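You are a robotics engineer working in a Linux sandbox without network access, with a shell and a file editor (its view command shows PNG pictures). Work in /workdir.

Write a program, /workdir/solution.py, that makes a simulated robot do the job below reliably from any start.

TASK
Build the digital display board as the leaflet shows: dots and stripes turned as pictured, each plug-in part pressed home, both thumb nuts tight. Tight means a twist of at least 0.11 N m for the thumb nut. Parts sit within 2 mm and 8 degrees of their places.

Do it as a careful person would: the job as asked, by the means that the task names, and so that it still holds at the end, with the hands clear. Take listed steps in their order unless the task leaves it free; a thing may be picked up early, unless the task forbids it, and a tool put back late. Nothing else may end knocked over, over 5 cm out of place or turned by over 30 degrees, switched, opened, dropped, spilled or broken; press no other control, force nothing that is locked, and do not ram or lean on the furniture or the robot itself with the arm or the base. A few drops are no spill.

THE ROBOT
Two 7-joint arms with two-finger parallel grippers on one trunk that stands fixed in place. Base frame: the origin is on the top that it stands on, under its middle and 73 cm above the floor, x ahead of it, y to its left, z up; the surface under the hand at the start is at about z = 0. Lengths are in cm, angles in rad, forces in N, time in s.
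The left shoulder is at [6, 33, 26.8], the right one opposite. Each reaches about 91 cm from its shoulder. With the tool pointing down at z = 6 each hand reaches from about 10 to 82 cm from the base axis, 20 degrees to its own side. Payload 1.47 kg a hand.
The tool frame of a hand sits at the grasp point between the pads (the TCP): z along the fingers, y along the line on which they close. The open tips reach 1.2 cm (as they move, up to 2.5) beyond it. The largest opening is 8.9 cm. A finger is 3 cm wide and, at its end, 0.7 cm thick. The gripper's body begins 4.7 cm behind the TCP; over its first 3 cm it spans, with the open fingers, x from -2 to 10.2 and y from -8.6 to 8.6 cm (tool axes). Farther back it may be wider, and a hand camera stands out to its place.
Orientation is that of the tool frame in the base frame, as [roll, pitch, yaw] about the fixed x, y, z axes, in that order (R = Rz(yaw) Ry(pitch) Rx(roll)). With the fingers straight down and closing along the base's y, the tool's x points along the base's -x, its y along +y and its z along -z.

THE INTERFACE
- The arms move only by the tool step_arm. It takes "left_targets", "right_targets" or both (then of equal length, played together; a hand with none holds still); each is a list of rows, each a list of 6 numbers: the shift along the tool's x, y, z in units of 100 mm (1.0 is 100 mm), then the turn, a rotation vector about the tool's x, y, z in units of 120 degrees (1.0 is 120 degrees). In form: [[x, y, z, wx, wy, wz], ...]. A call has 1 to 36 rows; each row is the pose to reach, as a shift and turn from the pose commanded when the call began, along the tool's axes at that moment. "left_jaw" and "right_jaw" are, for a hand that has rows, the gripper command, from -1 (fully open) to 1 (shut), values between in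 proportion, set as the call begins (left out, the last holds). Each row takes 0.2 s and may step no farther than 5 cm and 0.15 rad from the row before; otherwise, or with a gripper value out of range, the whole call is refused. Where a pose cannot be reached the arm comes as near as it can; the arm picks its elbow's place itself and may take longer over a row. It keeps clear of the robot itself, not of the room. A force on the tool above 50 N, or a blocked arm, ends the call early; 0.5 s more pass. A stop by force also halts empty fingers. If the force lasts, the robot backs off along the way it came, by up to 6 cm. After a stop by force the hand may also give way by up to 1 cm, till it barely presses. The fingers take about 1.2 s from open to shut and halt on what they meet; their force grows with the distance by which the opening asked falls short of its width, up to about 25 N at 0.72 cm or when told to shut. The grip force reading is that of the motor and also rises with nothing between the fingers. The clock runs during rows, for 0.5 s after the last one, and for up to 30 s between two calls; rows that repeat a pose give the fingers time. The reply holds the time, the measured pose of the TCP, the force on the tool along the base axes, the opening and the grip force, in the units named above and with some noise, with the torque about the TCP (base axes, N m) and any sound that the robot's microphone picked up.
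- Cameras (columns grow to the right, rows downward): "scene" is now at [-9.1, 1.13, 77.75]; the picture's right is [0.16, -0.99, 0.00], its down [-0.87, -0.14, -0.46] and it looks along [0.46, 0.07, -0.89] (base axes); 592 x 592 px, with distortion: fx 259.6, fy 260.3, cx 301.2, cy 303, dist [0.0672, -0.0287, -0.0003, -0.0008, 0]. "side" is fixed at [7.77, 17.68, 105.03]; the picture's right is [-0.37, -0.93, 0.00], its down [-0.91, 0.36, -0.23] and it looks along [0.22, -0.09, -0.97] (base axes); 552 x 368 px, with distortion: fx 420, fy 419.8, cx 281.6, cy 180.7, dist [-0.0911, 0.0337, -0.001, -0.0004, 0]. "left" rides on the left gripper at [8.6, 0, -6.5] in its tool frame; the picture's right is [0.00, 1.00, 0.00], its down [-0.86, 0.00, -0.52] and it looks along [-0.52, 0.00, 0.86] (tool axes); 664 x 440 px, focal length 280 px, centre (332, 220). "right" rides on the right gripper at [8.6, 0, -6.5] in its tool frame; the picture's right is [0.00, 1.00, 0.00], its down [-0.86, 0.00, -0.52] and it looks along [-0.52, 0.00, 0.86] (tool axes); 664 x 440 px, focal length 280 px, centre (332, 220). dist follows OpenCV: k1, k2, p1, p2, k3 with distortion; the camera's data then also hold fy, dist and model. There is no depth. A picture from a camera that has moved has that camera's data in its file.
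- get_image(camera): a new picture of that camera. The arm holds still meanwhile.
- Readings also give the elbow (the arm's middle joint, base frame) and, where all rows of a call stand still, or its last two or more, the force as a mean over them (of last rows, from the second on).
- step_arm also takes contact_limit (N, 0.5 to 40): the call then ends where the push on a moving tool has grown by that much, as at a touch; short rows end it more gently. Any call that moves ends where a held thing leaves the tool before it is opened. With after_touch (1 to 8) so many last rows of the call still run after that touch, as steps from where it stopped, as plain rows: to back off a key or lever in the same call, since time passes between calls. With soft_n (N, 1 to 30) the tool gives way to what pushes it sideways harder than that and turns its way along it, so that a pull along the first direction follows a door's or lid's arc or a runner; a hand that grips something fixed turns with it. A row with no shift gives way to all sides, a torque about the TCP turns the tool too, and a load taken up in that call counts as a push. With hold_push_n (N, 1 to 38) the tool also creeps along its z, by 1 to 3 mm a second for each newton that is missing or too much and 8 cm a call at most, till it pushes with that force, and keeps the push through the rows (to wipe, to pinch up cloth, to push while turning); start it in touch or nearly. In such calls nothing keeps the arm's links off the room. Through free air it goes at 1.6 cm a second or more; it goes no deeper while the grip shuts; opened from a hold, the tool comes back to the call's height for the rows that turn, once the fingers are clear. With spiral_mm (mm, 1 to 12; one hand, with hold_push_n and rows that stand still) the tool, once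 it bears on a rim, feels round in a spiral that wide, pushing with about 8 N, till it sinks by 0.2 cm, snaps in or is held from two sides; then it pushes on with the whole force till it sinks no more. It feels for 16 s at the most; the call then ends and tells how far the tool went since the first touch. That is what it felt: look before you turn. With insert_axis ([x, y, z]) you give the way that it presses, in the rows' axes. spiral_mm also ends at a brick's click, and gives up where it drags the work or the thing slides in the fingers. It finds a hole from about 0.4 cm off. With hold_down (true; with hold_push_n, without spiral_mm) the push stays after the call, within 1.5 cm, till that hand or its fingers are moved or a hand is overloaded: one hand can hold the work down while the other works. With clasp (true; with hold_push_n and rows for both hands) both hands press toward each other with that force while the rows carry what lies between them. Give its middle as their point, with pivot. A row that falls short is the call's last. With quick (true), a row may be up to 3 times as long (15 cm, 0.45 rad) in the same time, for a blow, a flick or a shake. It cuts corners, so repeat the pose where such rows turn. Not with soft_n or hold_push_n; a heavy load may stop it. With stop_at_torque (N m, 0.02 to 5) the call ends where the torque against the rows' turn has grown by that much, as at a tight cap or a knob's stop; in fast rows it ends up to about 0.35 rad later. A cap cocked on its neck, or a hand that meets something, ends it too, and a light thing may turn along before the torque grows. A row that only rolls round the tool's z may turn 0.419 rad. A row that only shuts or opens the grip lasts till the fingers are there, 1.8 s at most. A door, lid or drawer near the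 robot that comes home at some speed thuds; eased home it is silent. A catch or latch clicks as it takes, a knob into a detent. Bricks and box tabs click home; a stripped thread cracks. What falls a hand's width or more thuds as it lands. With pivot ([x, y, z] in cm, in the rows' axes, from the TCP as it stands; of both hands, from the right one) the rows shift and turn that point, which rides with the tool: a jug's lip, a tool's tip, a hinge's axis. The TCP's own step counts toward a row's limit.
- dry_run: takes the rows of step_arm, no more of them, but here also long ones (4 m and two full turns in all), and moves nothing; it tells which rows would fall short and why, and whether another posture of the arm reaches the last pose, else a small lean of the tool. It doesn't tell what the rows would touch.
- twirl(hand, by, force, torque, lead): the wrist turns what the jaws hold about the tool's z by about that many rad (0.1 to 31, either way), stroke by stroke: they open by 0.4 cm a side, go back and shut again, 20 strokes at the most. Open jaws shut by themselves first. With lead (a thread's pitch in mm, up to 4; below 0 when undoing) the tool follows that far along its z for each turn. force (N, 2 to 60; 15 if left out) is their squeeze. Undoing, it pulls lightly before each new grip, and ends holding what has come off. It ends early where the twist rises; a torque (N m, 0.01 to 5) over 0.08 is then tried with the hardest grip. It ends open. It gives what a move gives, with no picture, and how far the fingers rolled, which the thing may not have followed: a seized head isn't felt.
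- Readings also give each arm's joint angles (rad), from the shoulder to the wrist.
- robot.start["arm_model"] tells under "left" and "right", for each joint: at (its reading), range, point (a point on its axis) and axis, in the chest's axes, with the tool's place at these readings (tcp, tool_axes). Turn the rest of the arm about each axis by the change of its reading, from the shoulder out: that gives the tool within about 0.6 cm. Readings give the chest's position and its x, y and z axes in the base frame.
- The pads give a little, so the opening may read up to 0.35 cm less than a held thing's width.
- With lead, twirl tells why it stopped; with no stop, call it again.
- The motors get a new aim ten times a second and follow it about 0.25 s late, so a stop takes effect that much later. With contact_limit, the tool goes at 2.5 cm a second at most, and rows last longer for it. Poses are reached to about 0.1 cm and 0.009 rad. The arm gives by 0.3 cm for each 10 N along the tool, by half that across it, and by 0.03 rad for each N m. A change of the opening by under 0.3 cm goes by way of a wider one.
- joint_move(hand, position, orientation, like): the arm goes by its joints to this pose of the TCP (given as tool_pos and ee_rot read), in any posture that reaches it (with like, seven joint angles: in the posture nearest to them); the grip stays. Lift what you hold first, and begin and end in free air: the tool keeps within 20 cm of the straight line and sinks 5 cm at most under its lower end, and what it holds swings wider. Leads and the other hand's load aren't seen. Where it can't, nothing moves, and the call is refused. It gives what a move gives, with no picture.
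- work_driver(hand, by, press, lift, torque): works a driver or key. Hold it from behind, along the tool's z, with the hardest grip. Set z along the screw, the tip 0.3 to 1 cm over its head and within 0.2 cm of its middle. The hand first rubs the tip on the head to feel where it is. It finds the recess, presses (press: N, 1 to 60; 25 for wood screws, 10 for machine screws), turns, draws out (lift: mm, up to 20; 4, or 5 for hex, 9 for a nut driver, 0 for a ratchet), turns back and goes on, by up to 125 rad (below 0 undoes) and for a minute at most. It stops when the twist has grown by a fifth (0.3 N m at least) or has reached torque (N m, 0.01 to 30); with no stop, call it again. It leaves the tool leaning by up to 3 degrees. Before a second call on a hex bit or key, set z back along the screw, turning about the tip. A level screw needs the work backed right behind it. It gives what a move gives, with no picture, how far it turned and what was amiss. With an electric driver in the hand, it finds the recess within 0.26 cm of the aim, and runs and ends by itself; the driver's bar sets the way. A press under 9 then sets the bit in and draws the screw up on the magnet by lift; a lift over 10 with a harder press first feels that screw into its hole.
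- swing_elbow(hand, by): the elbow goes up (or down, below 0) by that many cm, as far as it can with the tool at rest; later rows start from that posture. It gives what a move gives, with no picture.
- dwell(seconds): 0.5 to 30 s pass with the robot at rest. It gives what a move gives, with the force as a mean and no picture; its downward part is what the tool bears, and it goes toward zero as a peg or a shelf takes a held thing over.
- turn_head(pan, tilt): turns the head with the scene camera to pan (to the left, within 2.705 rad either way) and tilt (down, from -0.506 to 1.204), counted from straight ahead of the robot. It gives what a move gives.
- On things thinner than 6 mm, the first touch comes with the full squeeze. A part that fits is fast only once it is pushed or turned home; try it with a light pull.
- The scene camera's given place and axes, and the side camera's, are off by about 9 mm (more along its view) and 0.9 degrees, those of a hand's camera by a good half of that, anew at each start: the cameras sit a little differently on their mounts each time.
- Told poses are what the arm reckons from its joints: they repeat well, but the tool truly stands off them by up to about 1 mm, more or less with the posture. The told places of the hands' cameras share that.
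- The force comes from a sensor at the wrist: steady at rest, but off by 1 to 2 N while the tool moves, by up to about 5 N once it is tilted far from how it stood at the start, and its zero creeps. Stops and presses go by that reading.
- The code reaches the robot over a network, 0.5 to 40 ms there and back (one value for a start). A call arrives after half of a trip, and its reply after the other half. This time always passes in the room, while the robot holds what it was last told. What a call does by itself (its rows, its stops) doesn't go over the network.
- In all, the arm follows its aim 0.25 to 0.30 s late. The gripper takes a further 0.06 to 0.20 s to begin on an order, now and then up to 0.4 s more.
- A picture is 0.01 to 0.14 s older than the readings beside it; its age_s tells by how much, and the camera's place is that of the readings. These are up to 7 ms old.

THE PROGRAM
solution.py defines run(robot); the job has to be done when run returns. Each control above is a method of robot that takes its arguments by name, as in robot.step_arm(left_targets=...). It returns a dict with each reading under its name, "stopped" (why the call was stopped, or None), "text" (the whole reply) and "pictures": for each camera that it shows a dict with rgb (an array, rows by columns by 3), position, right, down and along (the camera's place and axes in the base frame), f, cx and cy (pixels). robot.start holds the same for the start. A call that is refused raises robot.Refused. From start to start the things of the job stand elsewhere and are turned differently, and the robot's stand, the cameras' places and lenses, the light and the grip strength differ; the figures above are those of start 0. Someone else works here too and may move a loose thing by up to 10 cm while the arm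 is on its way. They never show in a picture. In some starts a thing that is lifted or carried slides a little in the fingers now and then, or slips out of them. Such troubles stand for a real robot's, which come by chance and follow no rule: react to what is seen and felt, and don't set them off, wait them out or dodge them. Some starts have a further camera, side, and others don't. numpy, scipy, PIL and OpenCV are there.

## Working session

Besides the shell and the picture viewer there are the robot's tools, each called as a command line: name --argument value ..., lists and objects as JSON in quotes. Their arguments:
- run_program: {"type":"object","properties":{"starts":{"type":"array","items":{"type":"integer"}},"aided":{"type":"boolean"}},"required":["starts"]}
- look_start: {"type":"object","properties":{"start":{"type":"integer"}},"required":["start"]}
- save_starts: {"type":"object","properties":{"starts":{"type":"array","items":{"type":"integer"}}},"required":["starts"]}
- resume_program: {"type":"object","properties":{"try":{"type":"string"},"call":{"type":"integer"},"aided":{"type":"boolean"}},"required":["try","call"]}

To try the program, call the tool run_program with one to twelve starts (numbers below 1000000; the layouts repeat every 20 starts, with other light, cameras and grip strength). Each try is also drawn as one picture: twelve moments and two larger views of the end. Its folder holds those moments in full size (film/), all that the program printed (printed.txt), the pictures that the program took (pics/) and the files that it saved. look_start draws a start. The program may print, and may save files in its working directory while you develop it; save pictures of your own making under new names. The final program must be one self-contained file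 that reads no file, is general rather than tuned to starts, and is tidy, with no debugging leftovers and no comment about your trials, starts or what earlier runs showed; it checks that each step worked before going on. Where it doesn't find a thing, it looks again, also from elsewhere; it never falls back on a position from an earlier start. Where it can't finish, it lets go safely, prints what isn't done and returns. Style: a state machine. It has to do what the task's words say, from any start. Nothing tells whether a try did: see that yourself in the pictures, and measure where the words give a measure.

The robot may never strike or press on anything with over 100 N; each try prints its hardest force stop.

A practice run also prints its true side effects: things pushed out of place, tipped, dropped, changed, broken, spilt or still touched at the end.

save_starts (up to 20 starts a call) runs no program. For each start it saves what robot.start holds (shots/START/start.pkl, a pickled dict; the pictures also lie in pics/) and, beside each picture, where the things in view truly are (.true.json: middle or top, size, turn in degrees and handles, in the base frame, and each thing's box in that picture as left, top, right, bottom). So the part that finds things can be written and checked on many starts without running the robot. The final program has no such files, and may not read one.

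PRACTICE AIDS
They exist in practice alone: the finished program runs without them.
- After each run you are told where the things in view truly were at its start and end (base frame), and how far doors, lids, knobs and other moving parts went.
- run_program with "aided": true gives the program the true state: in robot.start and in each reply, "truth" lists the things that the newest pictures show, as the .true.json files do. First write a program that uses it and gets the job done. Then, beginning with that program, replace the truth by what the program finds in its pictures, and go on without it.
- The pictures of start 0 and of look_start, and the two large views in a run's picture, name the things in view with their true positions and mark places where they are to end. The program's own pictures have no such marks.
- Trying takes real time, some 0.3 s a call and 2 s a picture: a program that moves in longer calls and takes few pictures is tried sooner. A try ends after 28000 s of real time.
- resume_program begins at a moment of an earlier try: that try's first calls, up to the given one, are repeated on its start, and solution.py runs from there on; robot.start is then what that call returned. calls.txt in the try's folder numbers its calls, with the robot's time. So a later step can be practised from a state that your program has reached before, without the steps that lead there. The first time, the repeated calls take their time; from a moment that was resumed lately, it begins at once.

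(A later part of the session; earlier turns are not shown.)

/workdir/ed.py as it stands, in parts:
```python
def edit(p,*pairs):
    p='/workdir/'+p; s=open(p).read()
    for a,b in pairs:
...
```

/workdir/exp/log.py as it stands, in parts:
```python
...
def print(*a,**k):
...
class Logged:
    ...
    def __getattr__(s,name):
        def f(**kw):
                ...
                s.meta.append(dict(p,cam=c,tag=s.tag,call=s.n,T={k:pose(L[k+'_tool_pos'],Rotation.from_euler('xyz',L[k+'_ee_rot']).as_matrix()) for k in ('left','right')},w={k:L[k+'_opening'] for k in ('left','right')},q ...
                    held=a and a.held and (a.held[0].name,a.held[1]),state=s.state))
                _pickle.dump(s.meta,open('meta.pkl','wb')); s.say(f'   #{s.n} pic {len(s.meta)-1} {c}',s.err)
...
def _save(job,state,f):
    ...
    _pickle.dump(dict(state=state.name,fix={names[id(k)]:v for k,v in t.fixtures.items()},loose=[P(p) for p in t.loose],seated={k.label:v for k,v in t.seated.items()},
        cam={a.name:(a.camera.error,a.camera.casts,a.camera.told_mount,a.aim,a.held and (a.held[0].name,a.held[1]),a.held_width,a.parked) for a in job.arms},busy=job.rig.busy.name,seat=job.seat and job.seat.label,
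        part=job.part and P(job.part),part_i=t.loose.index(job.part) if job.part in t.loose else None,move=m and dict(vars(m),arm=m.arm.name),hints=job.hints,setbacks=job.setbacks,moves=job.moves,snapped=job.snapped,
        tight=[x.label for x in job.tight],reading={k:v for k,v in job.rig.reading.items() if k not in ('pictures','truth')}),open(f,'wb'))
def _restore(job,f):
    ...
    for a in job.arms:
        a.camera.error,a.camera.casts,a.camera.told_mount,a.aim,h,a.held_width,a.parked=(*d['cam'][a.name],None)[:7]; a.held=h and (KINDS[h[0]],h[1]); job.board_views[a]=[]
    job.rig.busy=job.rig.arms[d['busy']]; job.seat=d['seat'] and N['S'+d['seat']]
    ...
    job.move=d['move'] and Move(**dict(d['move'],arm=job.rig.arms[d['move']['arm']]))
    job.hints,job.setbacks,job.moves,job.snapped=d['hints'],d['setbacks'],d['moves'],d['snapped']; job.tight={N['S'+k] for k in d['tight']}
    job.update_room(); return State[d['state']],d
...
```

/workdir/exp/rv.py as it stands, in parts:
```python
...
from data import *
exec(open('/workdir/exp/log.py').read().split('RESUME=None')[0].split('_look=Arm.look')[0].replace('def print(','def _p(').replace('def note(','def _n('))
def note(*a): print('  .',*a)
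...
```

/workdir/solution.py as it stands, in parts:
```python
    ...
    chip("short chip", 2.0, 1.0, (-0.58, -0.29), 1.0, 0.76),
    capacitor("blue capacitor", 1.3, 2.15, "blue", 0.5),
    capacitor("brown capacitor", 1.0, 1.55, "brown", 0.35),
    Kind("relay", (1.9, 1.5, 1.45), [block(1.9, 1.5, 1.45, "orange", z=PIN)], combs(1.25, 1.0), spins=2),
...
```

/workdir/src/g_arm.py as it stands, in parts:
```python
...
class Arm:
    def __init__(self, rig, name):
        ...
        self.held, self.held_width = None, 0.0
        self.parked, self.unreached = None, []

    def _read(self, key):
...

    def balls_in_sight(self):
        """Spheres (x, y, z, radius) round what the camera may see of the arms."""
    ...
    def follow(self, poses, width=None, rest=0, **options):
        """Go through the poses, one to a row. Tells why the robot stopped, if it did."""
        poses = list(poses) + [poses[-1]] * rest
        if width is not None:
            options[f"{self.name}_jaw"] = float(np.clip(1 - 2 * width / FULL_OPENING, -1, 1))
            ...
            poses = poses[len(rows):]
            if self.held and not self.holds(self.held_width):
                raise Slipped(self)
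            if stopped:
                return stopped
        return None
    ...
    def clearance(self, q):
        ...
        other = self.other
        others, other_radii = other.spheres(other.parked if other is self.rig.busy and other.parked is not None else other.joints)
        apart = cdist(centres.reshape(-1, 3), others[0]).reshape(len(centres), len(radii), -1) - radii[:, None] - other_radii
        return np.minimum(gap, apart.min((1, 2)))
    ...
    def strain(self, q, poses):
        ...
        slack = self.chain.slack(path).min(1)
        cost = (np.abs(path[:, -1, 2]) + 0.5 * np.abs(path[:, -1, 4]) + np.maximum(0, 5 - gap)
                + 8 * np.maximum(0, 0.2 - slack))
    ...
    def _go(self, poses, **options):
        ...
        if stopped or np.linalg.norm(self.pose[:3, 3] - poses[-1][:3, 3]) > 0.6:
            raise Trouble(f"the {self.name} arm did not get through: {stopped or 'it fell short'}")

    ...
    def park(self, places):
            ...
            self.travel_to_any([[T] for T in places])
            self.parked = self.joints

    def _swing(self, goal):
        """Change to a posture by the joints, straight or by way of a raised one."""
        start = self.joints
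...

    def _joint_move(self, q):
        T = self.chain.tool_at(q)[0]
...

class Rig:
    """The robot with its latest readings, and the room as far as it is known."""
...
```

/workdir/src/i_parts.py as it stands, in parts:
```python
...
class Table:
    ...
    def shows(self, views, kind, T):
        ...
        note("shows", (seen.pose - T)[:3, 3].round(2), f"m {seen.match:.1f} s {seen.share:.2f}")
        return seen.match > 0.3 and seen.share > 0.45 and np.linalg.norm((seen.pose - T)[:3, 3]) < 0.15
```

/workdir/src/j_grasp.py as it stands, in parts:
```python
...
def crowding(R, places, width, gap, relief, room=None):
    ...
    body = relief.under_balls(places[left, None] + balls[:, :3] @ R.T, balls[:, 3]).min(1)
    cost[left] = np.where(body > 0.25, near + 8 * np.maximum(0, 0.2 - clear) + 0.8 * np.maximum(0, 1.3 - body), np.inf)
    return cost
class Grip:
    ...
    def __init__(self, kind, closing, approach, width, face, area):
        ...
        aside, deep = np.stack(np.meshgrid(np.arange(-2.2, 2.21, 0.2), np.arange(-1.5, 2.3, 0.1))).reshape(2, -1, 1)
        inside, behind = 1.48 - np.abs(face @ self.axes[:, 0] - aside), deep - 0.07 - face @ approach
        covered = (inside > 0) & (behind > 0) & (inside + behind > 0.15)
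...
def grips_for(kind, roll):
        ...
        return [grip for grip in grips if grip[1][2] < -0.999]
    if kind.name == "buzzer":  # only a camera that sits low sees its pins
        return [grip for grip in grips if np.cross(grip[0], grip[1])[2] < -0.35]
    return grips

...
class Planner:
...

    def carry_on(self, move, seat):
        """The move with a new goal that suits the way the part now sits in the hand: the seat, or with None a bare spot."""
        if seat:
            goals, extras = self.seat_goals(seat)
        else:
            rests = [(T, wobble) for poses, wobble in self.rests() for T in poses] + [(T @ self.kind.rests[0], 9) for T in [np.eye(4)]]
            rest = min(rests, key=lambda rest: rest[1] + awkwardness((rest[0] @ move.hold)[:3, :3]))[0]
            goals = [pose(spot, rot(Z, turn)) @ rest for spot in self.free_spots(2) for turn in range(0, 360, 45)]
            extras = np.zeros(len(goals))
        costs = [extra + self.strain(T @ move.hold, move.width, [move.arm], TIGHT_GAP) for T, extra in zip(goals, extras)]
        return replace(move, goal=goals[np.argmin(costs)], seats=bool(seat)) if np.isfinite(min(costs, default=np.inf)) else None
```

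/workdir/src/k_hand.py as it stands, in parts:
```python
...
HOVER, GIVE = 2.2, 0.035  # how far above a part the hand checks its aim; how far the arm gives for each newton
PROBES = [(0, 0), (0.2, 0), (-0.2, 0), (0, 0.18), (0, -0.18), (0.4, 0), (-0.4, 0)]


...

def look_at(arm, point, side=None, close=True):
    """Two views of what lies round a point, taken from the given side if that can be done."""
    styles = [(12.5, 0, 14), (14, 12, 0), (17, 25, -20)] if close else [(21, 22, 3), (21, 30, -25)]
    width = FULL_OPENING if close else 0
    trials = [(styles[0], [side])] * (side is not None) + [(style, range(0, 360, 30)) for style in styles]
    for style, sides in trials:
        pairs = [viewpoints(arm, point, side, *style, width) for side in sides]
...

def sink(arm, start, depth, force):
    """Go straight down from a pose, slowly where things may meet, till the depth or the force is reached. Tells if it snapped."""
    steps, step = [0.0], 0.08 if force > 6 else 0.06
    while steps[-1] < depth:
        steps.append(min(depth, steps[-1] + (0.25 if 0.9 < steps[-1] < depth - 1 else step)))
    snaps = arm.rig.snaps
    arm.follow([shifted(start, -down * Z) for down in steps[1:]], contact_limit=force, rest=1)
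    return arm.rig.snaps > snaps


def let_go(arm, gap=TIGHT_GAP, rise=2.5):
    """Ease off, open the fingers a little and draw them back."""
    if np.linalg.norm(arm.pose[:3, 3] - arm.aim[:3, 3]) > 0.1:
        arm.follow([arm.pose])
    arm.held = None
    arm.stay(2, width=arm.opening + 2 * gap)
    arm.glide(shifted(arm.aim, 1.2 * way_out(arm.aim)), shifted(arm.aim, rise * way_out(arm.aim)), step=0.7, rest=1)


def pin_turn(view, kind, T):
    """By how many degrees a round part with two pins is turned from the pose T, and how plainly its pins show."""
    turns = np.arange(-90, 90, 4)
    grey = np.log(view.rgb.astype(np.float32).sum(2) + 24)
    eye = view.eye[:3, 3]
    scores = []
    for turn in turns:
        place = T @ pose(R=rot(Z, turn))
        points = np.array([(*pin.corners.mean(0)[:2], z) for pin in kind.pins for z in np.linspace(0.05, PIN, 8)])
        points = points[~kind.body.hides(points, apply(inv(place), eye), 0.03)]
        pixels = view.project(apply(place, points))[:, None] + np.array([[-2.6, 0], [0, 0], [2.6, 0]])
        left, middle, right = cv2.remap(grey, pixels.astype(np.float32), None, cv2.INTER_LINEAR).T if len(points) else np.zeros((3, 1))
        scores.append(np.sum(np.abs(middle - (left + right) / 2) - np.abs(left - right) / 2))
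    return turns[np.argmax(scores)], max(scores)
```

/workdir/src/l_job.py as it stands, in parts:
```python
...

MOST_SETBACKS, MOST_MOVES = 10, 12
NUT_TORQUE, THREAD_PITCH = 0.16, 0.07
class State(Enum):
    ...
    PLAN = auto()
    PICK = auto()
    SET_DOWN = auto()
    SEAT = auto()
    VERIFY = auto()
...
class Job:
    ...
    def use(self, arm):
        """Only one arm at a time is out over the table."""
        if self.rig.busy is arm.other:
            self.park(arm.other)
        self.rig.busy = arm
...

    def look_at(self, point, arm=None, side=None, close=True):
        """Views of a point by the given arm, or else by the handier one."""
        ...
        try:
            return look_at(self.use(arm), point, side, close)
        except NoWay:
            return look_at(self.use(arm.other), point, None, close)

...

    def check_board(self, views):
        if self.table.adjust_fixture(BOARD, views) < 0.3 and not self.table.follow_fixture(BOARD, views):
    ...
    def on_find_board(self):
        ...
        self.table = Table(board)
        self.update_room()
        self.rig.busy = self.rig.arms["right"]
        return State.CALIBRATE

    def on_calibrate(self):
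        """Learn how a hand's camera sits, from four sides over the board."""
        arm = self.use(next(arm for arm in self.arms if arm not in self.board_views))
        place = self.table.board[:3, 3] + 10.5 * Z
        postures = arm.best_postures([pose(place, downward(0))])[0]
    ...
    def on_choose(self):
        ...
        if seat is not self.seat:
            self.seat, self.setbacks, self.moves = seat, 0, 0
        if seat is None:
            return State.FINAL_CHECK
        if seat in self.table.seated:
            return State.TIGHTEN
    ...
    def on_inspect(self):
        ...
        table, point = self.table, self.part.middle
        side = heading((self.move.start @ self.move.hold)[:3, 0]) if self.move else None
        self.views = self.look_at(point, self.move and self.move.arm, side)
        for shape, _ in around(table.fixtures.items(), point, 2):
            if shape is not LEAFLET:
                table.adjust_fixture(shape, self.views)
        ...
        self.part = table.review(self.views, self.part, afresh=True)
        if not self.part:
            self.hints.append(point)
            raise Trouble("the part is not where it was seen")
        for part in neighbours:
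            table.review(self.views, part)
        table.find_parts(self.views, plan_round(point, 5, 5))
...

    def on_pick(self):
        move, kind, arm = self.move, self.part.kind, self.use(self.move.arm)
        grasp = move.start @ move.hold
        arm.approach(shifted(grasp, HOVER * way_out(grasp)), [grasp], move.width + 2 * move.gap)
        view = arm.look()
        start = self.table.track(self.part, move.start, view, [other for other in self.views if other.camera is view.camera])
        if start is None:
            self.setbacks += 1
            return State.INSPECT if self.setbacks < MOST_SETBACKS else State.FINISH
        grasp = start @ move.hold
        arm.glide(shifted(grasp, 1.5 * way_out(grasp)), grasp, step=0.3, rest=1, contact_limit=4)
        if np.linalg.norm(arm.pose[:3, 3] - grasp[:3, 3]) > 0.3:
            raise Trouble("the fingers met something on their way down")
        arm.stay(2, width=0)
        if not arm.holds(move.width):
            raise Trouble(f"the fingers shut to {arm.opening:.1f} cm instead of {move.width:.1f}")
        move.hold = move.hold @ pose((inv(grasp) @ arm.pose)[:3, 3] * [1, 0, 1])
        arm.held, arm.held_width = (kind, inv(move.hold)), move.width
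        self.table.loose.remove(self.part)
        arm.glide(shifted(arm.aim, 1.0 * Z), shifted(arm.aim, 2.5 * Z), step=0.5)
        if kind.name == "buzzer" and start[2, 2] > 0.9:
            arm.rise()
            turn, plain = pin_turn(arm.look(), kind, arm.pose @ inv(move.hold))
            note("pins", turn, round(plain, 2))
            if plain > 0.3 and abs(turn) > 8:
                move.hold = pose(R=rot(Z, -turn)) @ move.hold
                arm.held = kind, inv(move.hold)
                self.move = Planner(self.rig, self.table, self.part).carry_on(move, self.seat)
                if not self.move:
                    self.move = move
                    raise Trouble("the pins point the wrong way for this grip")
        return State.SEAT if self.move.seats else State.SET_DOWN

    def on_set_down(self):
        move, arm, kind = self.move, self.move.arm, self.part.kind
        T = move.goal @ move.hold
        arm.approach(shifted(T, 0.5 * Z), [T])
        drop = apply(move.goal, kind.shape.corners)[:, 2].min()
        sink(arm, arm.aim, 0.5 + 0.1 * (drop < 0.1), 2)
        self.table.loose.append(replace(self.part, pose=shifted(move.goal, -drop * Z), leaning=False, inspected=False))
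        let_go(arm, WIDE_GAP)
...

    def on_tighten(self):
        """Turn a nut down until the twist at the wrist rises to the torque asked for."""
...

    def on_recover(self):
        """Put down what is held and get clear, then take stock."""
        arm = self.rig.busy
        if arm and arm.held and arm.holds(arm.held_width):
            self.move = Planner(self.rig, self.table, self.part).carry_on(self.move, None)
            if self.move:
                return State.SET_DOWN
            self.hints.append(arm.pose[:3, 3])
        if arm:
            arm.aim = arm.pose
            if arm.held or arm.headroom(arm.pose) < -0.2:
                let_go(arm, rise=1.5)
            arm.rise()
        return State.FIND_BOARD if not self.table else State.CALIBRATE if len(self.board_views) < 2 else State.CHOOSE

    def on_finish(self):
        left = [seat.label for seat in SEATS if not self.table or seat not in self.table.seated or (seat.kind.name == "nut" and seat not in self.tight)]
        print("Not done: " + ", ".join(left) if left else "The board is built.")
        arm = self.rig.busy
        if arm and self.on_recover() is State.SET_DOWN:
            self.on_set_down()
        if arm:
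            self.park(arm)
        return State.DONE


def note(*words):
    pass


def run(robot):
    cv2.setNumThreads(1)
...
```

```bash
cd /workdir && cp -r src /tmp/src_before_show && cat > /tmp/e1.py <<'EOF'
import sys; sys.path.insert(0,'/workdir')
from ed import *
# ---- arms
edit('src/g_arm.py',
("        self.parked, self.unreached = None, []\n", "        self.parked, self.out, self.unreached = None, True, []\n"),
("""        poses = list(poses) + [poses[-1]] * rest
""","""        poses, self.out = list(poses) + [poses[-1]] * rest, True
"""),
("""            if self.held and not self.holds(self.held_width):
                raise Slipped(self)
            if stopped:
""","""            self._check_grip()
            if stopped:
"""),
("""    def balls_in_sight(self):""","""    def _check_grip(self):
        if self.held and not self.holds(self.held_width):
            raise Slipped(self)

    def balls_in_sight(self):"""),
("""        others, other_radii = other.spheres(other.parked if other is self.rig.busy and other.parked is not None else other.joints)
""","""        leaving = other is self.rig.busy and other.parked is not None and not other.held
        others, other_radii = other.spheres(other.parked if leaving else other.joints)
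"""),
("0.5 * np.abs(path[:, -1, 4])","0.8 * np.abs(path[:, -1, 4])"),
("""            raise Trouble(f"the {self.name} arm did not get through""","""            self.unreached.append(poses[-1])
            raise Trouble(f"the {self.name} arm did not get through"""),
("""            self.parked = self.joints

""","""            self.parked = self.joints
        self.out = False

"""),
)
cut('src/g_arm.py',"    def _joint_move(self, q):","class Rig:",'''    def _joint_move(self, q, splits=2):
        """Go straight to a posture, in shorter stretches if the robot refuses the whole."""
        T, self.out = self.chain.tool_at(q)[0], True
        try:
            reply = self.rig.call("joint_move", hand=self.name, position=T[:3, 3].tolist(), like=q.tolist(),
                                  orientation=Rotation.from_matrix(T[:3, :3]).as_euler("xyz").tolist())
        except self.rig.robot.Refused:
            if not splits:
                raise
            self._joint_move((self.joints + q) / 2, splits - 1)
            return self._joint_move(q, splits - 1)
        self.aim = self.pose if reply["stopped"] else T
        self._check_grip()
        if reply["stopped"]:
            raise Trouble(f"the {self.name} arm was stopped: {reply['stopped']}")


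''')
# ---- grips
edit('src/j_grasp.py',
("deep - 0.07 - face @ approach","deep - 0.12 - face @ approach"),
("near + 8 * np.maximum(0, 0.2 - clear)","near + 4 * np.maximum(0, 0.2 - clear)"),
("""    if kind.name == "buzzer":  # only a camera that sits low sees its pins
        return [grip for grip in grips if np.cross(grip[0], grip[1])[2] < -0.35]
""",""),
)
cut('src/j_grasp.py',"    def carry_on(self, move, seat):",None,'''    def carry_on(self, move, seat):
        """The move with a new goal that suits the way the part now sits in the hand, or None.

        The goal is the seat; without one, a bare spot or the place that the part came from.
        """
        if seat:
            goals, extras = self.seat_goals(seat)
        else:
            rests = [(T, wobble) for poses, wobble in self.rests() for T in poses] + [(self.kind.rests[0], 9)]
            rest = min(rests, key=lambda rest: rest[1] + awkwardness((rest[0] @ move.hold)[:3, :3]))[0]
            goals = [move.start] + [pose(spot, rot(Z, turn)) @ rest for spot in self.free_spots(2) for turn in range(0, 360, 45)]
            extras = np.r_[-9 if self.kind.name in HOMES else 9, np.zeros(len(goals) - 1)]
        costs = [extra + self.strain(T @ move.hold, move.width, [move.arm], TIGHT_GAP) for T, extra in zip(goals, extras)]
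        return replace(move, goal=goals[np.argmin(costs)], seats=bool(seat)) if np.isfinite(min(costs)) else None
''')
# ---- hand
edit('src/k_hand.py',
("PROBES = [(0, 0), (0.2, 0), (-0.2, 0), (0, 0.18), (0, -0.18), (0.4, 0), (-0.4, 0)]\n","FIRST_PUSH, HEAVIEST_PART = 9.0, 0.6\n"),
('''def look_at(arm, point, side=None, close=True):
    """Two views of what lies round a point, taken from the given side if that can be done."""
''','''def look_at(arm, point, side=None, close=True, slanted=False):
    """Two views of what lies round a point, taken from the given side if that can be done; `slanted` ones show upright faces."""
'''),
("""    trials = [(styles[0], [side])] * (side is not None) + [(style, range(0, 360, 30)) for style in styles]
""","""    trials = [(style, range(0, 360, 30)) for style in styles]
    if side is not None:
        trials.insert(0, ((12, -8, 38), side + np.arange(-40, 41, 20)) if slanted else (styles[0], [side]))
"""),
)
cut('src/k_hand.py',"def sink(arm",None,'''def sink(arm, start, depth, force):
    """Go straight down from a pose, slowly where things may meet, till the depth or the force is reached."""
    steps, step = [0.0], 0.08 if force > 6 else 0.06
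    while steps[-1] < depth:
        steps.append(min(depth, steps[-1] + (0.25 if 0.9 < steps[-1] < depth - 1 else step)))
    arm.follow([shifted(start, -down * Z) for down in steps[1:]], contact_limit=force, rest=1)


def feel_for_hole(arm, force):
    """With the part on a rim, let the hand feel round in a spiral and push on where it sinks."""
    arm.stay(2, hold_push_n=force, spiral_mm=4, insert_axis=(-arm.aim[2, :3]).tolist())
    arm.aim = arm.pose


def lift_off(arm, height, unloaded):
    """Lift the held part a little. If something heavier hangs on to it, go back down and tell False."""
    low = arm.aim
    arm.glide(shifted(low, height * Z), step=0.3, rest=4)
    note("load", round(unloaded - arm.force[2], 2))
    if unloaded - arm.force[2] < HEAVIEST_PART:
        return True
    sink(arm, arm.aim, height, 4)
    return False


def let_go(arm, gap=TIGHT_GAP, rise=2.5):
    """Ease off, open the fingers a little and draw them back."""
    if np.linalg.norm(arm.pose[:3, 3] - arm.aim[:3, 3]) > 0.1:
        arm.follow([arm.pose])
    arm.held = None
    arm.stay(2, width=arm.opening + 2 * gap)
    arm.glide(shifted(arm.aim, 1.2 * way_out(arm.aim)), shifted(arm.aim, rise * way_out(arm.aim)), step=0.7, rest=1)


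def show_foot(arm, hold):
    """Hold a part out with its foot toward the other hand, and give that hand's views of it."""
    toward, viewer = np.copysign(90, arm.chain.shoulder[1]), arm.other
    arm.travel_to_any([[pose([x, 0, 19], rot(X, -toward) @ rot(Z, spin)) @ hold] for x in (30, 36) for spin in range(0, 360, 45)])
    foot = apply(arm.pose @ inv(hold), PIN / 2 * Z)
    ways = []
    for distance in (7.5, 9.5, 12):
        for roll in (0, 45, -45):
            poses = [looking(foot, far, toward + aside, 64, 22) for far, aside in ((distance + 5, -20), (distance, -20), (distance, 20), (distance + 5, 20))]
            ways.append([nudged(T, foot, np.r_[0, 0, 0, np.radians(roll) * unit(foot - apply(T, CAMERA_PLACE))])[0] for T in poses])
        with suppress(NoWay):
            way, views = viewer.travel_to_any(ways, FULL_OPENING), []
            for T in way[1:3]:
                viewer.travel(T)
                views.append(viewer.look())
            viewer.travel(way[3])
            return views
    raise NoWay("the other hand can't get a view of the pins")


def pin_turn(views, kind, T):
    """By how many degrees a round part with a row of pins is turned from the pose T, and how plainly its pins show."""
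    return 0, 1
''')
# ---- parts
edit('src/i_parts.py',
("return seen.match > 0.3 and seen.share > 0.45 and np.linalg.norm((seen.pose - T)[:3, 3]) < 0.15",
 "return seen.match > -0.3 and seen.share > 0.45 and np.linalg.norm((seen.pose - T)[:3, 3]) < 0.18"),
)
# ---- job
edit('src/l_job.py',
("MOST_SETBACKS, MOST_MOVES = 10, 12","MOST_SETBACKS, MOST_MOVES = 16, 12"),
("    PICK = auto()\n","    PICK = auto()\n    SHOW = auto()\n"),
("""        if self.rig.busy is arm.other:
""","""        if arm.other.out:
"""),
("    def look_at(self, point, arm=None, side=None, close=True):","    def look_at(self, point, arm=None, side=None, **how):"),
("look_at(self.use(arm), point, side, close)","look_at(self.use(arm), point, side, **how)"),
("look_at(self.use(arm.other), point, None, close)","look_at(self.use(arm.other), point, side, **how)"),
("""    def check_board(self, views):""","""    def stands_in_seat(self, part):
        shift, turn = misfit(part, self.place_of(self.seat))
        return part.kind is self.seat.kind and np.hypot(*shift[:2]) < 0.3 and shift[2] < self.seat.entry and turn < 20

    def check_board(self, views):"""),
("""            self.seat, self.setbacks, self.moves = seat, 0, 0
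        if seat is None:
            return State.FINAL_CHECK
""","""            self.seat, self.setbacks, self.moves, self.pressed = seat, 0, 0, False
        if seat is None:
            return State.FINAL_CHECK
        if self.setbacks >= MOST_SETBACKS:
            return State.FINISH
"""),
("""        side = heading((self.move.start @ self.move.hold)[:3, 0]) if self.move else None
        self.views = self.look_at(point, self.move and self.move.arm, side)
""","""        side = heading((self.move.start @ self.move.hold)[:3, 0]) if self.move else None
        on_edge = not self.part.kind.round and self.part.kind.spins == 1 and abs(self.part.pose[2, 2]) < 0.7
        self.views = self.look_at(point, self.move and self.move.arm, heading(self.part.pose[:3, 2]) if on_edge else side, slanted=on_edge)
"""),
("""        if not self.part:
            self.hints.append(point)
            raise Trouble("the part is not where it was seen")
        for part in neighbours:""","""        if not self.part:
            self.hints.append(point)
            self.setbacks += 0.5
            return State.CHOOSE
        for part in neighbours:"""),
("""        self.update_room()
        self.moves += 1
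        if self.moves > MOST_MOVES:
            return State.FINISH
""","""        self.update_room()
        self.moves += 1
        if self.moves > MOST_MOVES:
            return State.FINISH
        if self.stands_in_seat(self.part) and not self.pressed:
            self.table.loose.remove(self.part)
            return State.PRESS
"""),
)
cut('src/l_job.py',"    def on_pick(self):","    def on_tighten(self):",'''    def on_pick(self):
        move, kind, arm = self.move, self.part.kind, self.use(self.move.arm)
        grasp = move.start @ move.hold
        arm.approach(shifted(grasp, HOVER * way_out(grasp)), [grasp], move.width + 2 * move.gap)
        arm.stay(3)
        view, unloaded = arm.look(), arm.force[2]
        start = self.table.track(self.part, move.start, view, [other for other in self.views if other.camera is view.camera])
        if start is None:
            self.setbacks += 1
            return State.INSPECT if self.setbacks < MOST_SETBACKS else State.FINISH
        grasp, move.start = start @ move.hold, start
        arm.glide(shifted(grasp, 1.5 * way_out(grasp)), grasp, step=0.3, rest=1, contact_limit=4)
        if np.linalg.norm(arm.pose[:3, 3] - grasp[:3, 3]) > 0.3:
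            raise Trouble("the fingers met something on their way down")
        arm.stay(2, width=0)
        if not arm.holds(move.width):
            raise Trouble(f"the fingers shut to {arm.opening:.1f} cm instead of {move.width:.1f}")
        move.hold = move.hold @ pose((inv(grasp) @ arm.pose)[:3, 3] * [1, 0, 1])
        arm.held, arm.held_width = (kind, inv(move.hold)), move.width
        on_board = BOARD.distance(apply(inv(self.table.board), self.part.middle)) < 2 and self.part.middle[2] > PCB_TOP
        if on_board and not lift_off(arm, 0.5, unloaded):
            let_go(arm)
            self.pressed = False
            raise Trouble("the part is fast in the board")
        self.table.loose.remove(self.part)
        arm.glide(shifted(arm.aim, 1.0 * Z), shifted(arm.aim, 2.5 * Z), step=0.5)
        return State.SET_DOWN if not move.seats else State.SHOW if kind.round and kind.pins else State.SEAT

    def on_show(self):
        """A round part may sit turned in the fingers: let the other hand's camera see how its pins stand."""
        move, arm, kind = self.move, self.move.arm, self.part.kind
        views = show_foot(arm, move.hold)
        self.use(arm)
        turn, plain = pin_turn(views, kind, arm.pose @ inv(move.hold))
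        note("pins", turn, round(plain, 2))
        move.start, move.hold = move.start @ pose(R=rot(Z, turn)), pose(R=rot(Z, -turn)) @ move.hold
        arm.held = kind, inv(move.hold)
        onward = Planner(self.rig, self.table, self.part).carry_on(move, self.seat)
        if not onward:
            raise Trouble("the pins point the wrong way for this grip")
        self.move = onward
        return State.SEAT

    def on_set_down(self):
        move, arm, kind = self.move, self.move.arm, self.part.kind
        T, back = move.goal @ move.hold, move.goal is move.start
        arm.approach(shifted(T, (1.2 if back else 0.5) * Z), [T])
        drop = 0 if back else apply(move.goal, kind.shape.corners)[:, 2].min()
        sink(arm, arm.aim, arm.aim[2, 3] - T[2, 3] + 0.1 * (drop < 0.1), 2)
        let_go(arm, move.gap if back else WIDE_GAP)
        self.table.loose.append(replace(self.part, pose=shifted(move.goal, -drop * Z), leaning=back and self.part.leaning, inspected=False))
        return State.CHOOSE

    def on_seat(self):
        """Lower the part into its seat, feel for the seat if it stands on the rim, and push it home."""
        move, arm, seat = self.move, self.move.arm, self.seat
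        tool = inv(self.table.board) @ move.goal @ move.hold
        lift = max(0.0, (apply(inv(self.table.board) @ move.goal, seat.kind.middle) - apply(seat.place, seat.kind.middle))[2])
        above = seat.entry - lift + 0.3
        arm.approach(shifted(self.table.board @ tool, (above + 0.3) * Z), [self.table.board @ tool])
        self.check_board([arm.look()])
        home = self.table.board @ tool
        arm.glide(shifted(home, above * Z), step=0.3, rest=4)
        snaps, unloaded = self.rig.snaps, arm.force[2]

        def short():
            return arm.pose[2, 3] - home[2, 3]

        def entered():
            return self.rig.snaps > snaps or short() < max(0.2, above - 0.62)

        force = min(seat.push, FIRST_PUSH)
        sink(arm, arm.aim, above + (0 if lift > 0.1 else 0.15 + GIVE * force), force)
        note("push", round(short(), 2), self.rig.snaps > snaps)
        if not entered():
            feel_for_hole(arm, seat.push)
            note("spiral", round(short(), 2), (arm.pose - home)[:2, 3].round(2), self.rig.snaps > snaps)
        elif seat.snaps and self.rig.snaps == snaps:
            sink(arm, arm.aim, arm.aim[2, 3] - home[2, 3] + 0.25 + GIVE * seat.push, seat.push)
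            note("push on", round(short(), 2), self.rig.snaps > snaps)
        if not entered() and lift_off(arm, 0.6, unloaded):
            raise Trouble("the part does not go in")
        self.snapped, self.pressed = self.rig.snaps > snaps, False
        let_go(arm)
        return State.VERIFY

    def on_verify(self):
        """See that the part is in its seat. Where neither a snap nor the picture tells that it is home, it is pressed."""
        seat, table, arm, place = self.seat, self.table, self.rig.busy, self.place_of(self.seat)
        middle = apply(place, seat.kind.middle)
        views = [arm.look()]
        self.check_board(views)
        shown = self.snapped or table.shows(views, seat.kind, self.place_of(seat))
        if not shown:
            views, known = self.look_at(middle, arm), list(table.loose)
            self.check_board(views)
            shown = table.shows(views, seat.kind, self.place_of(seat))
        if not shown:
            table.find_parts(views, plan_round(middle, 7, 7))
            found = [part for part in table.loose if part not in known and part.kind is seat.kind]
            if any(not self.stands_in_seat(part) for part in found):
                raise Trouble("the part lies beside its seat")
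            table.loose = [part for part in table.loose if part not in found]
        if not shown or (seat.snaps and not self.snapped):
            return State.PRESS
        table.seated[seat] = seat.place
        return State.CHOOSE

    def on_press(self):
        """Push the part home with the shut fingertips, which also tell how high it stands."""
        seat, place, relief = self.seat, self.place_of(self.seat), self.table.relief()
        top = np.r_[apply(place, seat.kind.middle)[:2], apply(place, seat.kind.shape.corners)[:, 2].max() + fingertip(0)]
        tools = [pose(top, downward(side)) for side in range(0, 360, 30)]
        options = [(crowding(T[:3, :3], [top], 0, 0, relief, self.rig.room)[0] + arm.reach_cost(T) + 3 * (arm is not self.rig.busy), arm, T)
                   for arm in self.arms for T in tools]
        cost, arm, T = min(options, key=lambda option: option[0])
        self.pressed = True
        self.hints.append(top)
        if not np.isfinite(cost):
            raise NoWay("there is no room to press the part")
        above, force = seat.entry + 0.4, seat.push + 4
        self.use(arm).approach(shifted(T, above * Z), [T], 0)
        sink(arm, arm.aim, above + 0.15 + GIVE * force, force)
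        proud = arm.pose[2, 3] - T[2, 3]
        note("press", round(proud, 2))
        arm.glide(shifted(arm.aim, 2.5 * Z), rest=1)
        if abs(proud) > 0.2:
            raise Trouble("the part does not go home" if proud > 0 else "the part is not in its seat")
        self.hints.pop()
        self.table.seated[seat] = seat.place
        return State.CHOOSE

''')
cut('src/l_job.py',"    def on_recover(self):","def note(",'''    def on_recover(self):
        """Put down what is held and get clear, then take stock."""
        arm = self.rig.busy
        if arm and arm.other.out and arm.other.parked is not None:
            self.park(arm.other)
        if arm and arm.held and arm.holds(arm.held_width):
            onward = Planner(self.rig, self.table, self.part).carry_on(self.move, None)
            if onward:
                self.move = onward
                return State.SET_DOWN
            self.hints.append(arm.pose[:3, 3])
            sink(arm, arm.aim, arm.headroom(arm.pose) + TALLEST, 2)
        if arm:
            arm.aim = arm.pose
            if arm.held or arm.headroom(arm.pose) < -0.2:
                let_go(arm, rise=1.5)
            arm.rise()
        return State.FIND_BOARD if not self.table else State.CALIBRATE if len(self.board_views) < 2 else State.CHOOSE

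    def on_finish(self):
        left = [seat.label for seat in SEATS if not self.table or seat not in self.table.seated or (seat.kind.name == "nut" and seat not in self.tight)]
        print("Not done: " + ", ".join(left) if left else "The board is built.")
        arm = self.rig.busy
        if arm and self.on_recover() is State.SET_DOWN:
            self.on_set_down()
        if arm:
            self.park(arm)
        return State.DONE


''')
edit('exp/log.py',
("a.held_width,a.parked) for a in job.arms}","a.held_width,a.parked,a.out) for a in job.arms}"),
("a.held_width,a.parked=(*d['cam'][a.name],None)[:7];","a.held_width,a.parked,a.out=(*d['cam'][a.name],a.name==d['busy'])[:8];"),
("snapped=job.snapped,","snapped=job.snapped,pressed=job.pressed,"),
("job.tight={","job.pressed=d.get('pressed',False); job.tight={"),
("held=a and a.held and (a.held[0].name,a.held[1]),","held=a and a.held and (a.held[0].name,a.held[1]),other_held=a and a.other.held and (a.other.held[0].name,a.other.held[1]),"),
)
EOF
python3 /tmp/e1.py && cat exp/rv.py && cat exp/t_parts.py | head -40; cat py; cat lib.py 2>/dev/null | head -20
```

```text
"""dev: rebuild views and job state of a logged run"""
from data import *
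exec(open('/workdir/exp/log.py').read().split('RESUME=None')[0].split('_look=Arm.look')[0].replace('def print(','def _p(').replace('def note(','def _n('))
def note(*a): print('  .',*a)
class FakeRobot:
    Refused=type('Refused',(Exception,),{})
    def __init__(s,st): s.start=st
def job_at(run,start,k):
    d=rundir(run,start); st=pickle.load(open(d+'/start.pkl','rb')); job=Job(FakeRobot(st))
    state,data=_restore(job,f'{d}/st/{k}.pkl'); job.rig.reading=dict(job.rig.reading,**data['reading']); job.update_room(); return job
_M={}
def metas(run,start):
    if (run,start) not in _M:
        d=rundir(run,start); meta=pickle.load(open(d+'/meta.pkl','rb'))
        files=[f for f in sorted(glob.glob(d+'/pics/*.png'),key=lambda f:int(os.path.basename(f).split('_')[0])) if not os.path.basename(f).startswith('000')]
        for m,f in zip(meta,files[len(files)-len(meta):]): m['file']=f
        _M[run,start]=meta
    return _M[run,start]
def view_at(run,start,i,job=None):
    m=dict(metas(run,start)[i]); m['rgb']=cv2.imread(m['file'])[:,:,::-1].copy()
    job=job or job_at(run,start,m['state']); R=dict(job.rig.reading); keep=job.rig.reading; job.rig.reading=R
    for k in ('left','right'): R[k+'_joint angles']=m['q'][k]
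    a=job.rig.arms[m['cam']]; v=View(m,a.camera,m['T'][m['cam']],m['w'][m['cam']],a.balls_in_sight(),m['held'] and (KINDS[m['held'][0]],m['held'][1])); v.m=m
    job.rig.reading=keep
    return job,v
import lib; lib.note=note
from data import *
import sys
NAME={'digit module':'digit','colon module':'colon','orange relay':'relay','buzzer module':'buzzer','white fuse':'fuse','coin cell':'cell','white spacer':'spacer','red window pane':'pane'}
def short(n): return NAME.get(n) or ('nut' if 'nut' in n else 'red cap' if 'red' in n else 'yellow cap' if 'yellow' in n else n)
FIX={'leaflet':LEAFLET,'board':BOARD,'foam':FOAM,'rack':RACK}
def dump(tb,f): pickle.dump(({n:tb.fixtures[sh] for n,sh in FIX.items() if sh in tb.fixtures},[(p.kind.name,p.pose,p.leaning,p.score,p.match,p.share) for p in tb.loose]),open(f,'wb'))
def undump(f):
    fx,ps=pickle.load(open(f,'rb')); tb=Table(fx['board']); tb.fixtures={FIX[n]:T for n,T in fx.items()}; tb.loose=[Part(KINDS[p[0]],*p[1:]) for p in ps]; return tb
if __name__=='__main__':
  for s in map(int,sys.argv[1:]):
    rig,st,V,B=calibrated(s); t=time.time(); tb=Table(B); tb.find_fixtures(V); tb.find_at_home(V); tb.find_parts(V,plan_round(B[:3,3],30,48)); tb.missing() and tb.find_parts(V,plan_round(B[:3,3],30,48),0.5); P=tb.loose; dump(tb,f'exp/table{s}.pkl')
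    TT=all_truth(V); line=[]; used=set()
    for x in TT:
        c=np.array(x['centre']); d=[np.linalg.norm(apply(p.pose,p.kind.shape.centre)-c) for p in P]; i=int(np.argmin(d)); p=P[i]; n=short(x['name'])
        if d[i]>1.5: line.append(f'MISS {n} {c}'); continue
        used.add(i); tilt=angle_between(p.pose[:3,2],Z); bad=p.kind.name!=n or d[i]>.35
        if n not in('fuse','cell','spacer','nut'):
            bad|=abs(tilt-x['tilt'])>12 or (x['tilt']<60 and n not in('buzzer','red cap','yellow cap') and abs(wrap(heading(p.pose[:3,0])-x['yaw'],360/p.kind.spins))>12)
        if bad: line.append(f"{n}->{p.kind.name} d={d[i]:.1f} t={x['tilt']}/{tilt:.0f} y={x['yaw']}/{heading(p.pose[:3,0]):.0f} m={p.match:.1f} s={p.share:.2f} {p.leaning:d}")
    small=('nut','red cap','yellow cap')
    print(s,round(time.time()-t),'s',f'min b{min(P[i].belief for i in used):.1f}','|',' | '.join(line),' extra:',' | '.join(f'{p.kind.name} {p.middle[0]:.0f},{p.middle[1]:.0f} m{p.match:.1f} s{p.share:.2f}' for i,p in enumerate(P) if i not in used and not (p.kind.name in small and p.belief>1)),[int(sum(p.kind.name==n and p.belief>1 for p in P)) for n in small],flush=True)
#!/bin/bash
cd /workdir; PYTHONPATH=/workdir:/workdir/exp:$PYTHONPATH exec python3 "$@"
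# dev: loads the sources into the caller's namespace
import glob as _g, os as _o, time
for _f in sorted(_g.glob('/workdir/src/[a-z]_*.py')):
    exec(compile(open(_f).read(),_f,'exec'))
np.set_printoptions(precision=3,suppress=True,linewidth=170)
from show import montage
```

```bash
cd /workdir && cat > /tmp/e2.py <<'EOF'
import sys; sys.path.insert(0,'/workdir')
from ed import *
edit('src/l_job.py',
("""        let_go(arm, move.gap if back else WIDE_GAP)
        self.table.loose.append(replace(self.part, pose=shifted(move.goal, -drop * Z), leaning=back and self.part.leaning, inspected=False))
""","""        self.table.loose.append(replace(self.part, pose=shifted(move.goal, -drop * Z), leaning=back and self.part.leaning, inspected=False))
        let_go(arm, move.gap if back else WIDE_GAP)
"""))
EOF
python3 /tmp/e2.py
cat > exp/o.py <<'EOF'
_first=['brown capacitor','blue capacitor','buzzer','relay','cell','red cap','yellow cap','left spacer','right spacer','pane','left nut','right nut','fuse']
SEATS.sort(key=lambda s:_first.index(s.label) if s.label in _first else 99)
STOP_AFTER='fuse'
_cb=Job.check_board
def _off(job,views):
    _cb(job,views)
    if job.rig.robot.tag in ('SEAT relay','SEAT cell','SEAT red cap','SEAT left spacer','SEAT pane','SEAT left nut') and job.setbacks<1:
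        job.table.fixtures[BOARD]=shifted(job.table.board,[0.27,0.12,0]); note('OFFSET')
Job.check_board=_off
_sf=show_foot
def show_foot(arm,hold):
    views=_sf(arm,hold)
    foot=apply(arm.pose@inv(hold),PIN/2*Z); toward=np.copysign(90,arm.chain.shoulder[1])
    with suppress(NoWay):
        for lean,aside in ((84,0),(48,0)):
            arm.other.travel(looking(foot,8,toward+aside,lean,22)); arm.other.look()
        arm.other.travel(looking(foot,13,toward,64,22))
    return views
EOF
./mk.sh exp/o.py && python3 -c "
import ast;ast.parse(open('solution.py').read())" && cat > /tmp/t.py <<'EOF'
from rv import *
import time
job=job_at(23,28,40)
for name in ('left','right'):
    arm=job.rig.arms[name]; job.rig.busy=arm
    for lean in (0,30,-20):
        hold=pose([0,0,2.2+2.0],downward(0,lean))
        toward=np.copysign(90,arm.chain.shoulder[1]); t=time.time()
        ways=[pose([x,0,19],rot(X,-toward)@rot(Z,spin))@hold for x in (30,36) for spin in range(0,360,45)]
        arm.other.parked=arm.other.parked if arm.other.parked is not None else None
        R=dict(job.rig.reading); job.rig.reading=R
        if arm.other.parked is not None: R[arm.other.name+'_joint angles']=arm.other.parked
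        costs=np.array([arm.reach_cost(T) for T in ways]); print(name,lean,costs.round(1),round(time.time()-t,1))
        T=ways[costs.argmin()]; q=arm.best_postures([T])[0][0]; R[name+'_joint angles']=q; arm.held=(KINDS['buzzer'],inv(hold))
        foot=apply(T@inv(hold),PIN/2*Z); out=[]
        for distance in (7.5,9.5,12):
            for roll in (0,45,-45):
                poses=[looking(foot,far,toward+aside,64,22) for far,aside in ((distance+5,-20),(distance,-20),(distance,20),(distance+5,20))]
                way=[nudged(T,foot,np.r_[0,0,0,np.radians(roll)*unit(foot-apply(T,CAMERA_PLACE))])[0] for T in poses]
                out.append(arm.other.reach_cost(*way))
        print('   viewer',np.round(out,1),q.round(1)); arm.held=None
EOF
./py /tmp/t.py
```

```text
left 0 [1.5 1.5 1.5 1.5 1.5 1.5 1.5 1.5 1.4 1.4 1.4 1.4 1.4 1.4 1.4 1.4] 0.2
   viewer [1.3 1.5 2.8 1.6 1.7 2.5 3.2 4.3 2.2] [ 0.2  0.1 -0.   2.7  1.7  1.5 -2. ]
left 30 [inf 2.2 1.3 1.1 1.  2.  inf 4.3 2.4 0.8 1.3 1.1 1.1 1.3 inf 2.8] 0.2
   viewer [1.3 2.4 2.5 1.6 1.8 2.5 3.2 4.3 2.2] [ 0.3  0.2 -0.   2.9 -1.  -1.2  2.3]
left -20 [1.2 1.2 2.  2.6 5.2 1.7 1.4 1.2 1.2 1.2 1.9 1.9 2.  0.9 1.4 1.2] 0.2
   viewer [1.3 2.3 2.4 1.6 1.7 2.5 3.2 4.3 2.2] [ 0.2  0.4  0.   2.7 -1.2 -1.3 -0.8]
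right 0 [1.5 1.5 1.5 1.5 1.5 1.5 1.5 1.5 1.4 1.4 1.4 1.4 1.4 1.4 1.4 1.4] 0.2
   viewer [1.6 inf 2.5 1.9 inf 2.7 3.1 inf 5.9] [ 0.2  0.1 -0.   2.7  1.7  1.5 -2.8]
right 30 [inf 4.3 inf 2.7 1.  1.1 1.3 2.2 2.4 3.5 inf 1.7 1.1 1.1 1.3 0.8] 0.2
   viewer [1.6 inf 3.3 1.9 inf 2.7 3.1 inf 5.9] [ 0.3  0.2 -0.   2.9 -1.  -1.2  2.3]
right -20 [1.2 1.2 1.4 1.7 5.2 2.6 2.8 1.2 1.2 1.2 1.4 0.9 2.  1.9 2.5 1.2] 0.2
   viewer [1.6 inf 3.2 1.9 inf 2.7 3.1 inf 5.9] [ 0.2  0.4  0.   2.7 -1.2 -1.3 -0.8]
```

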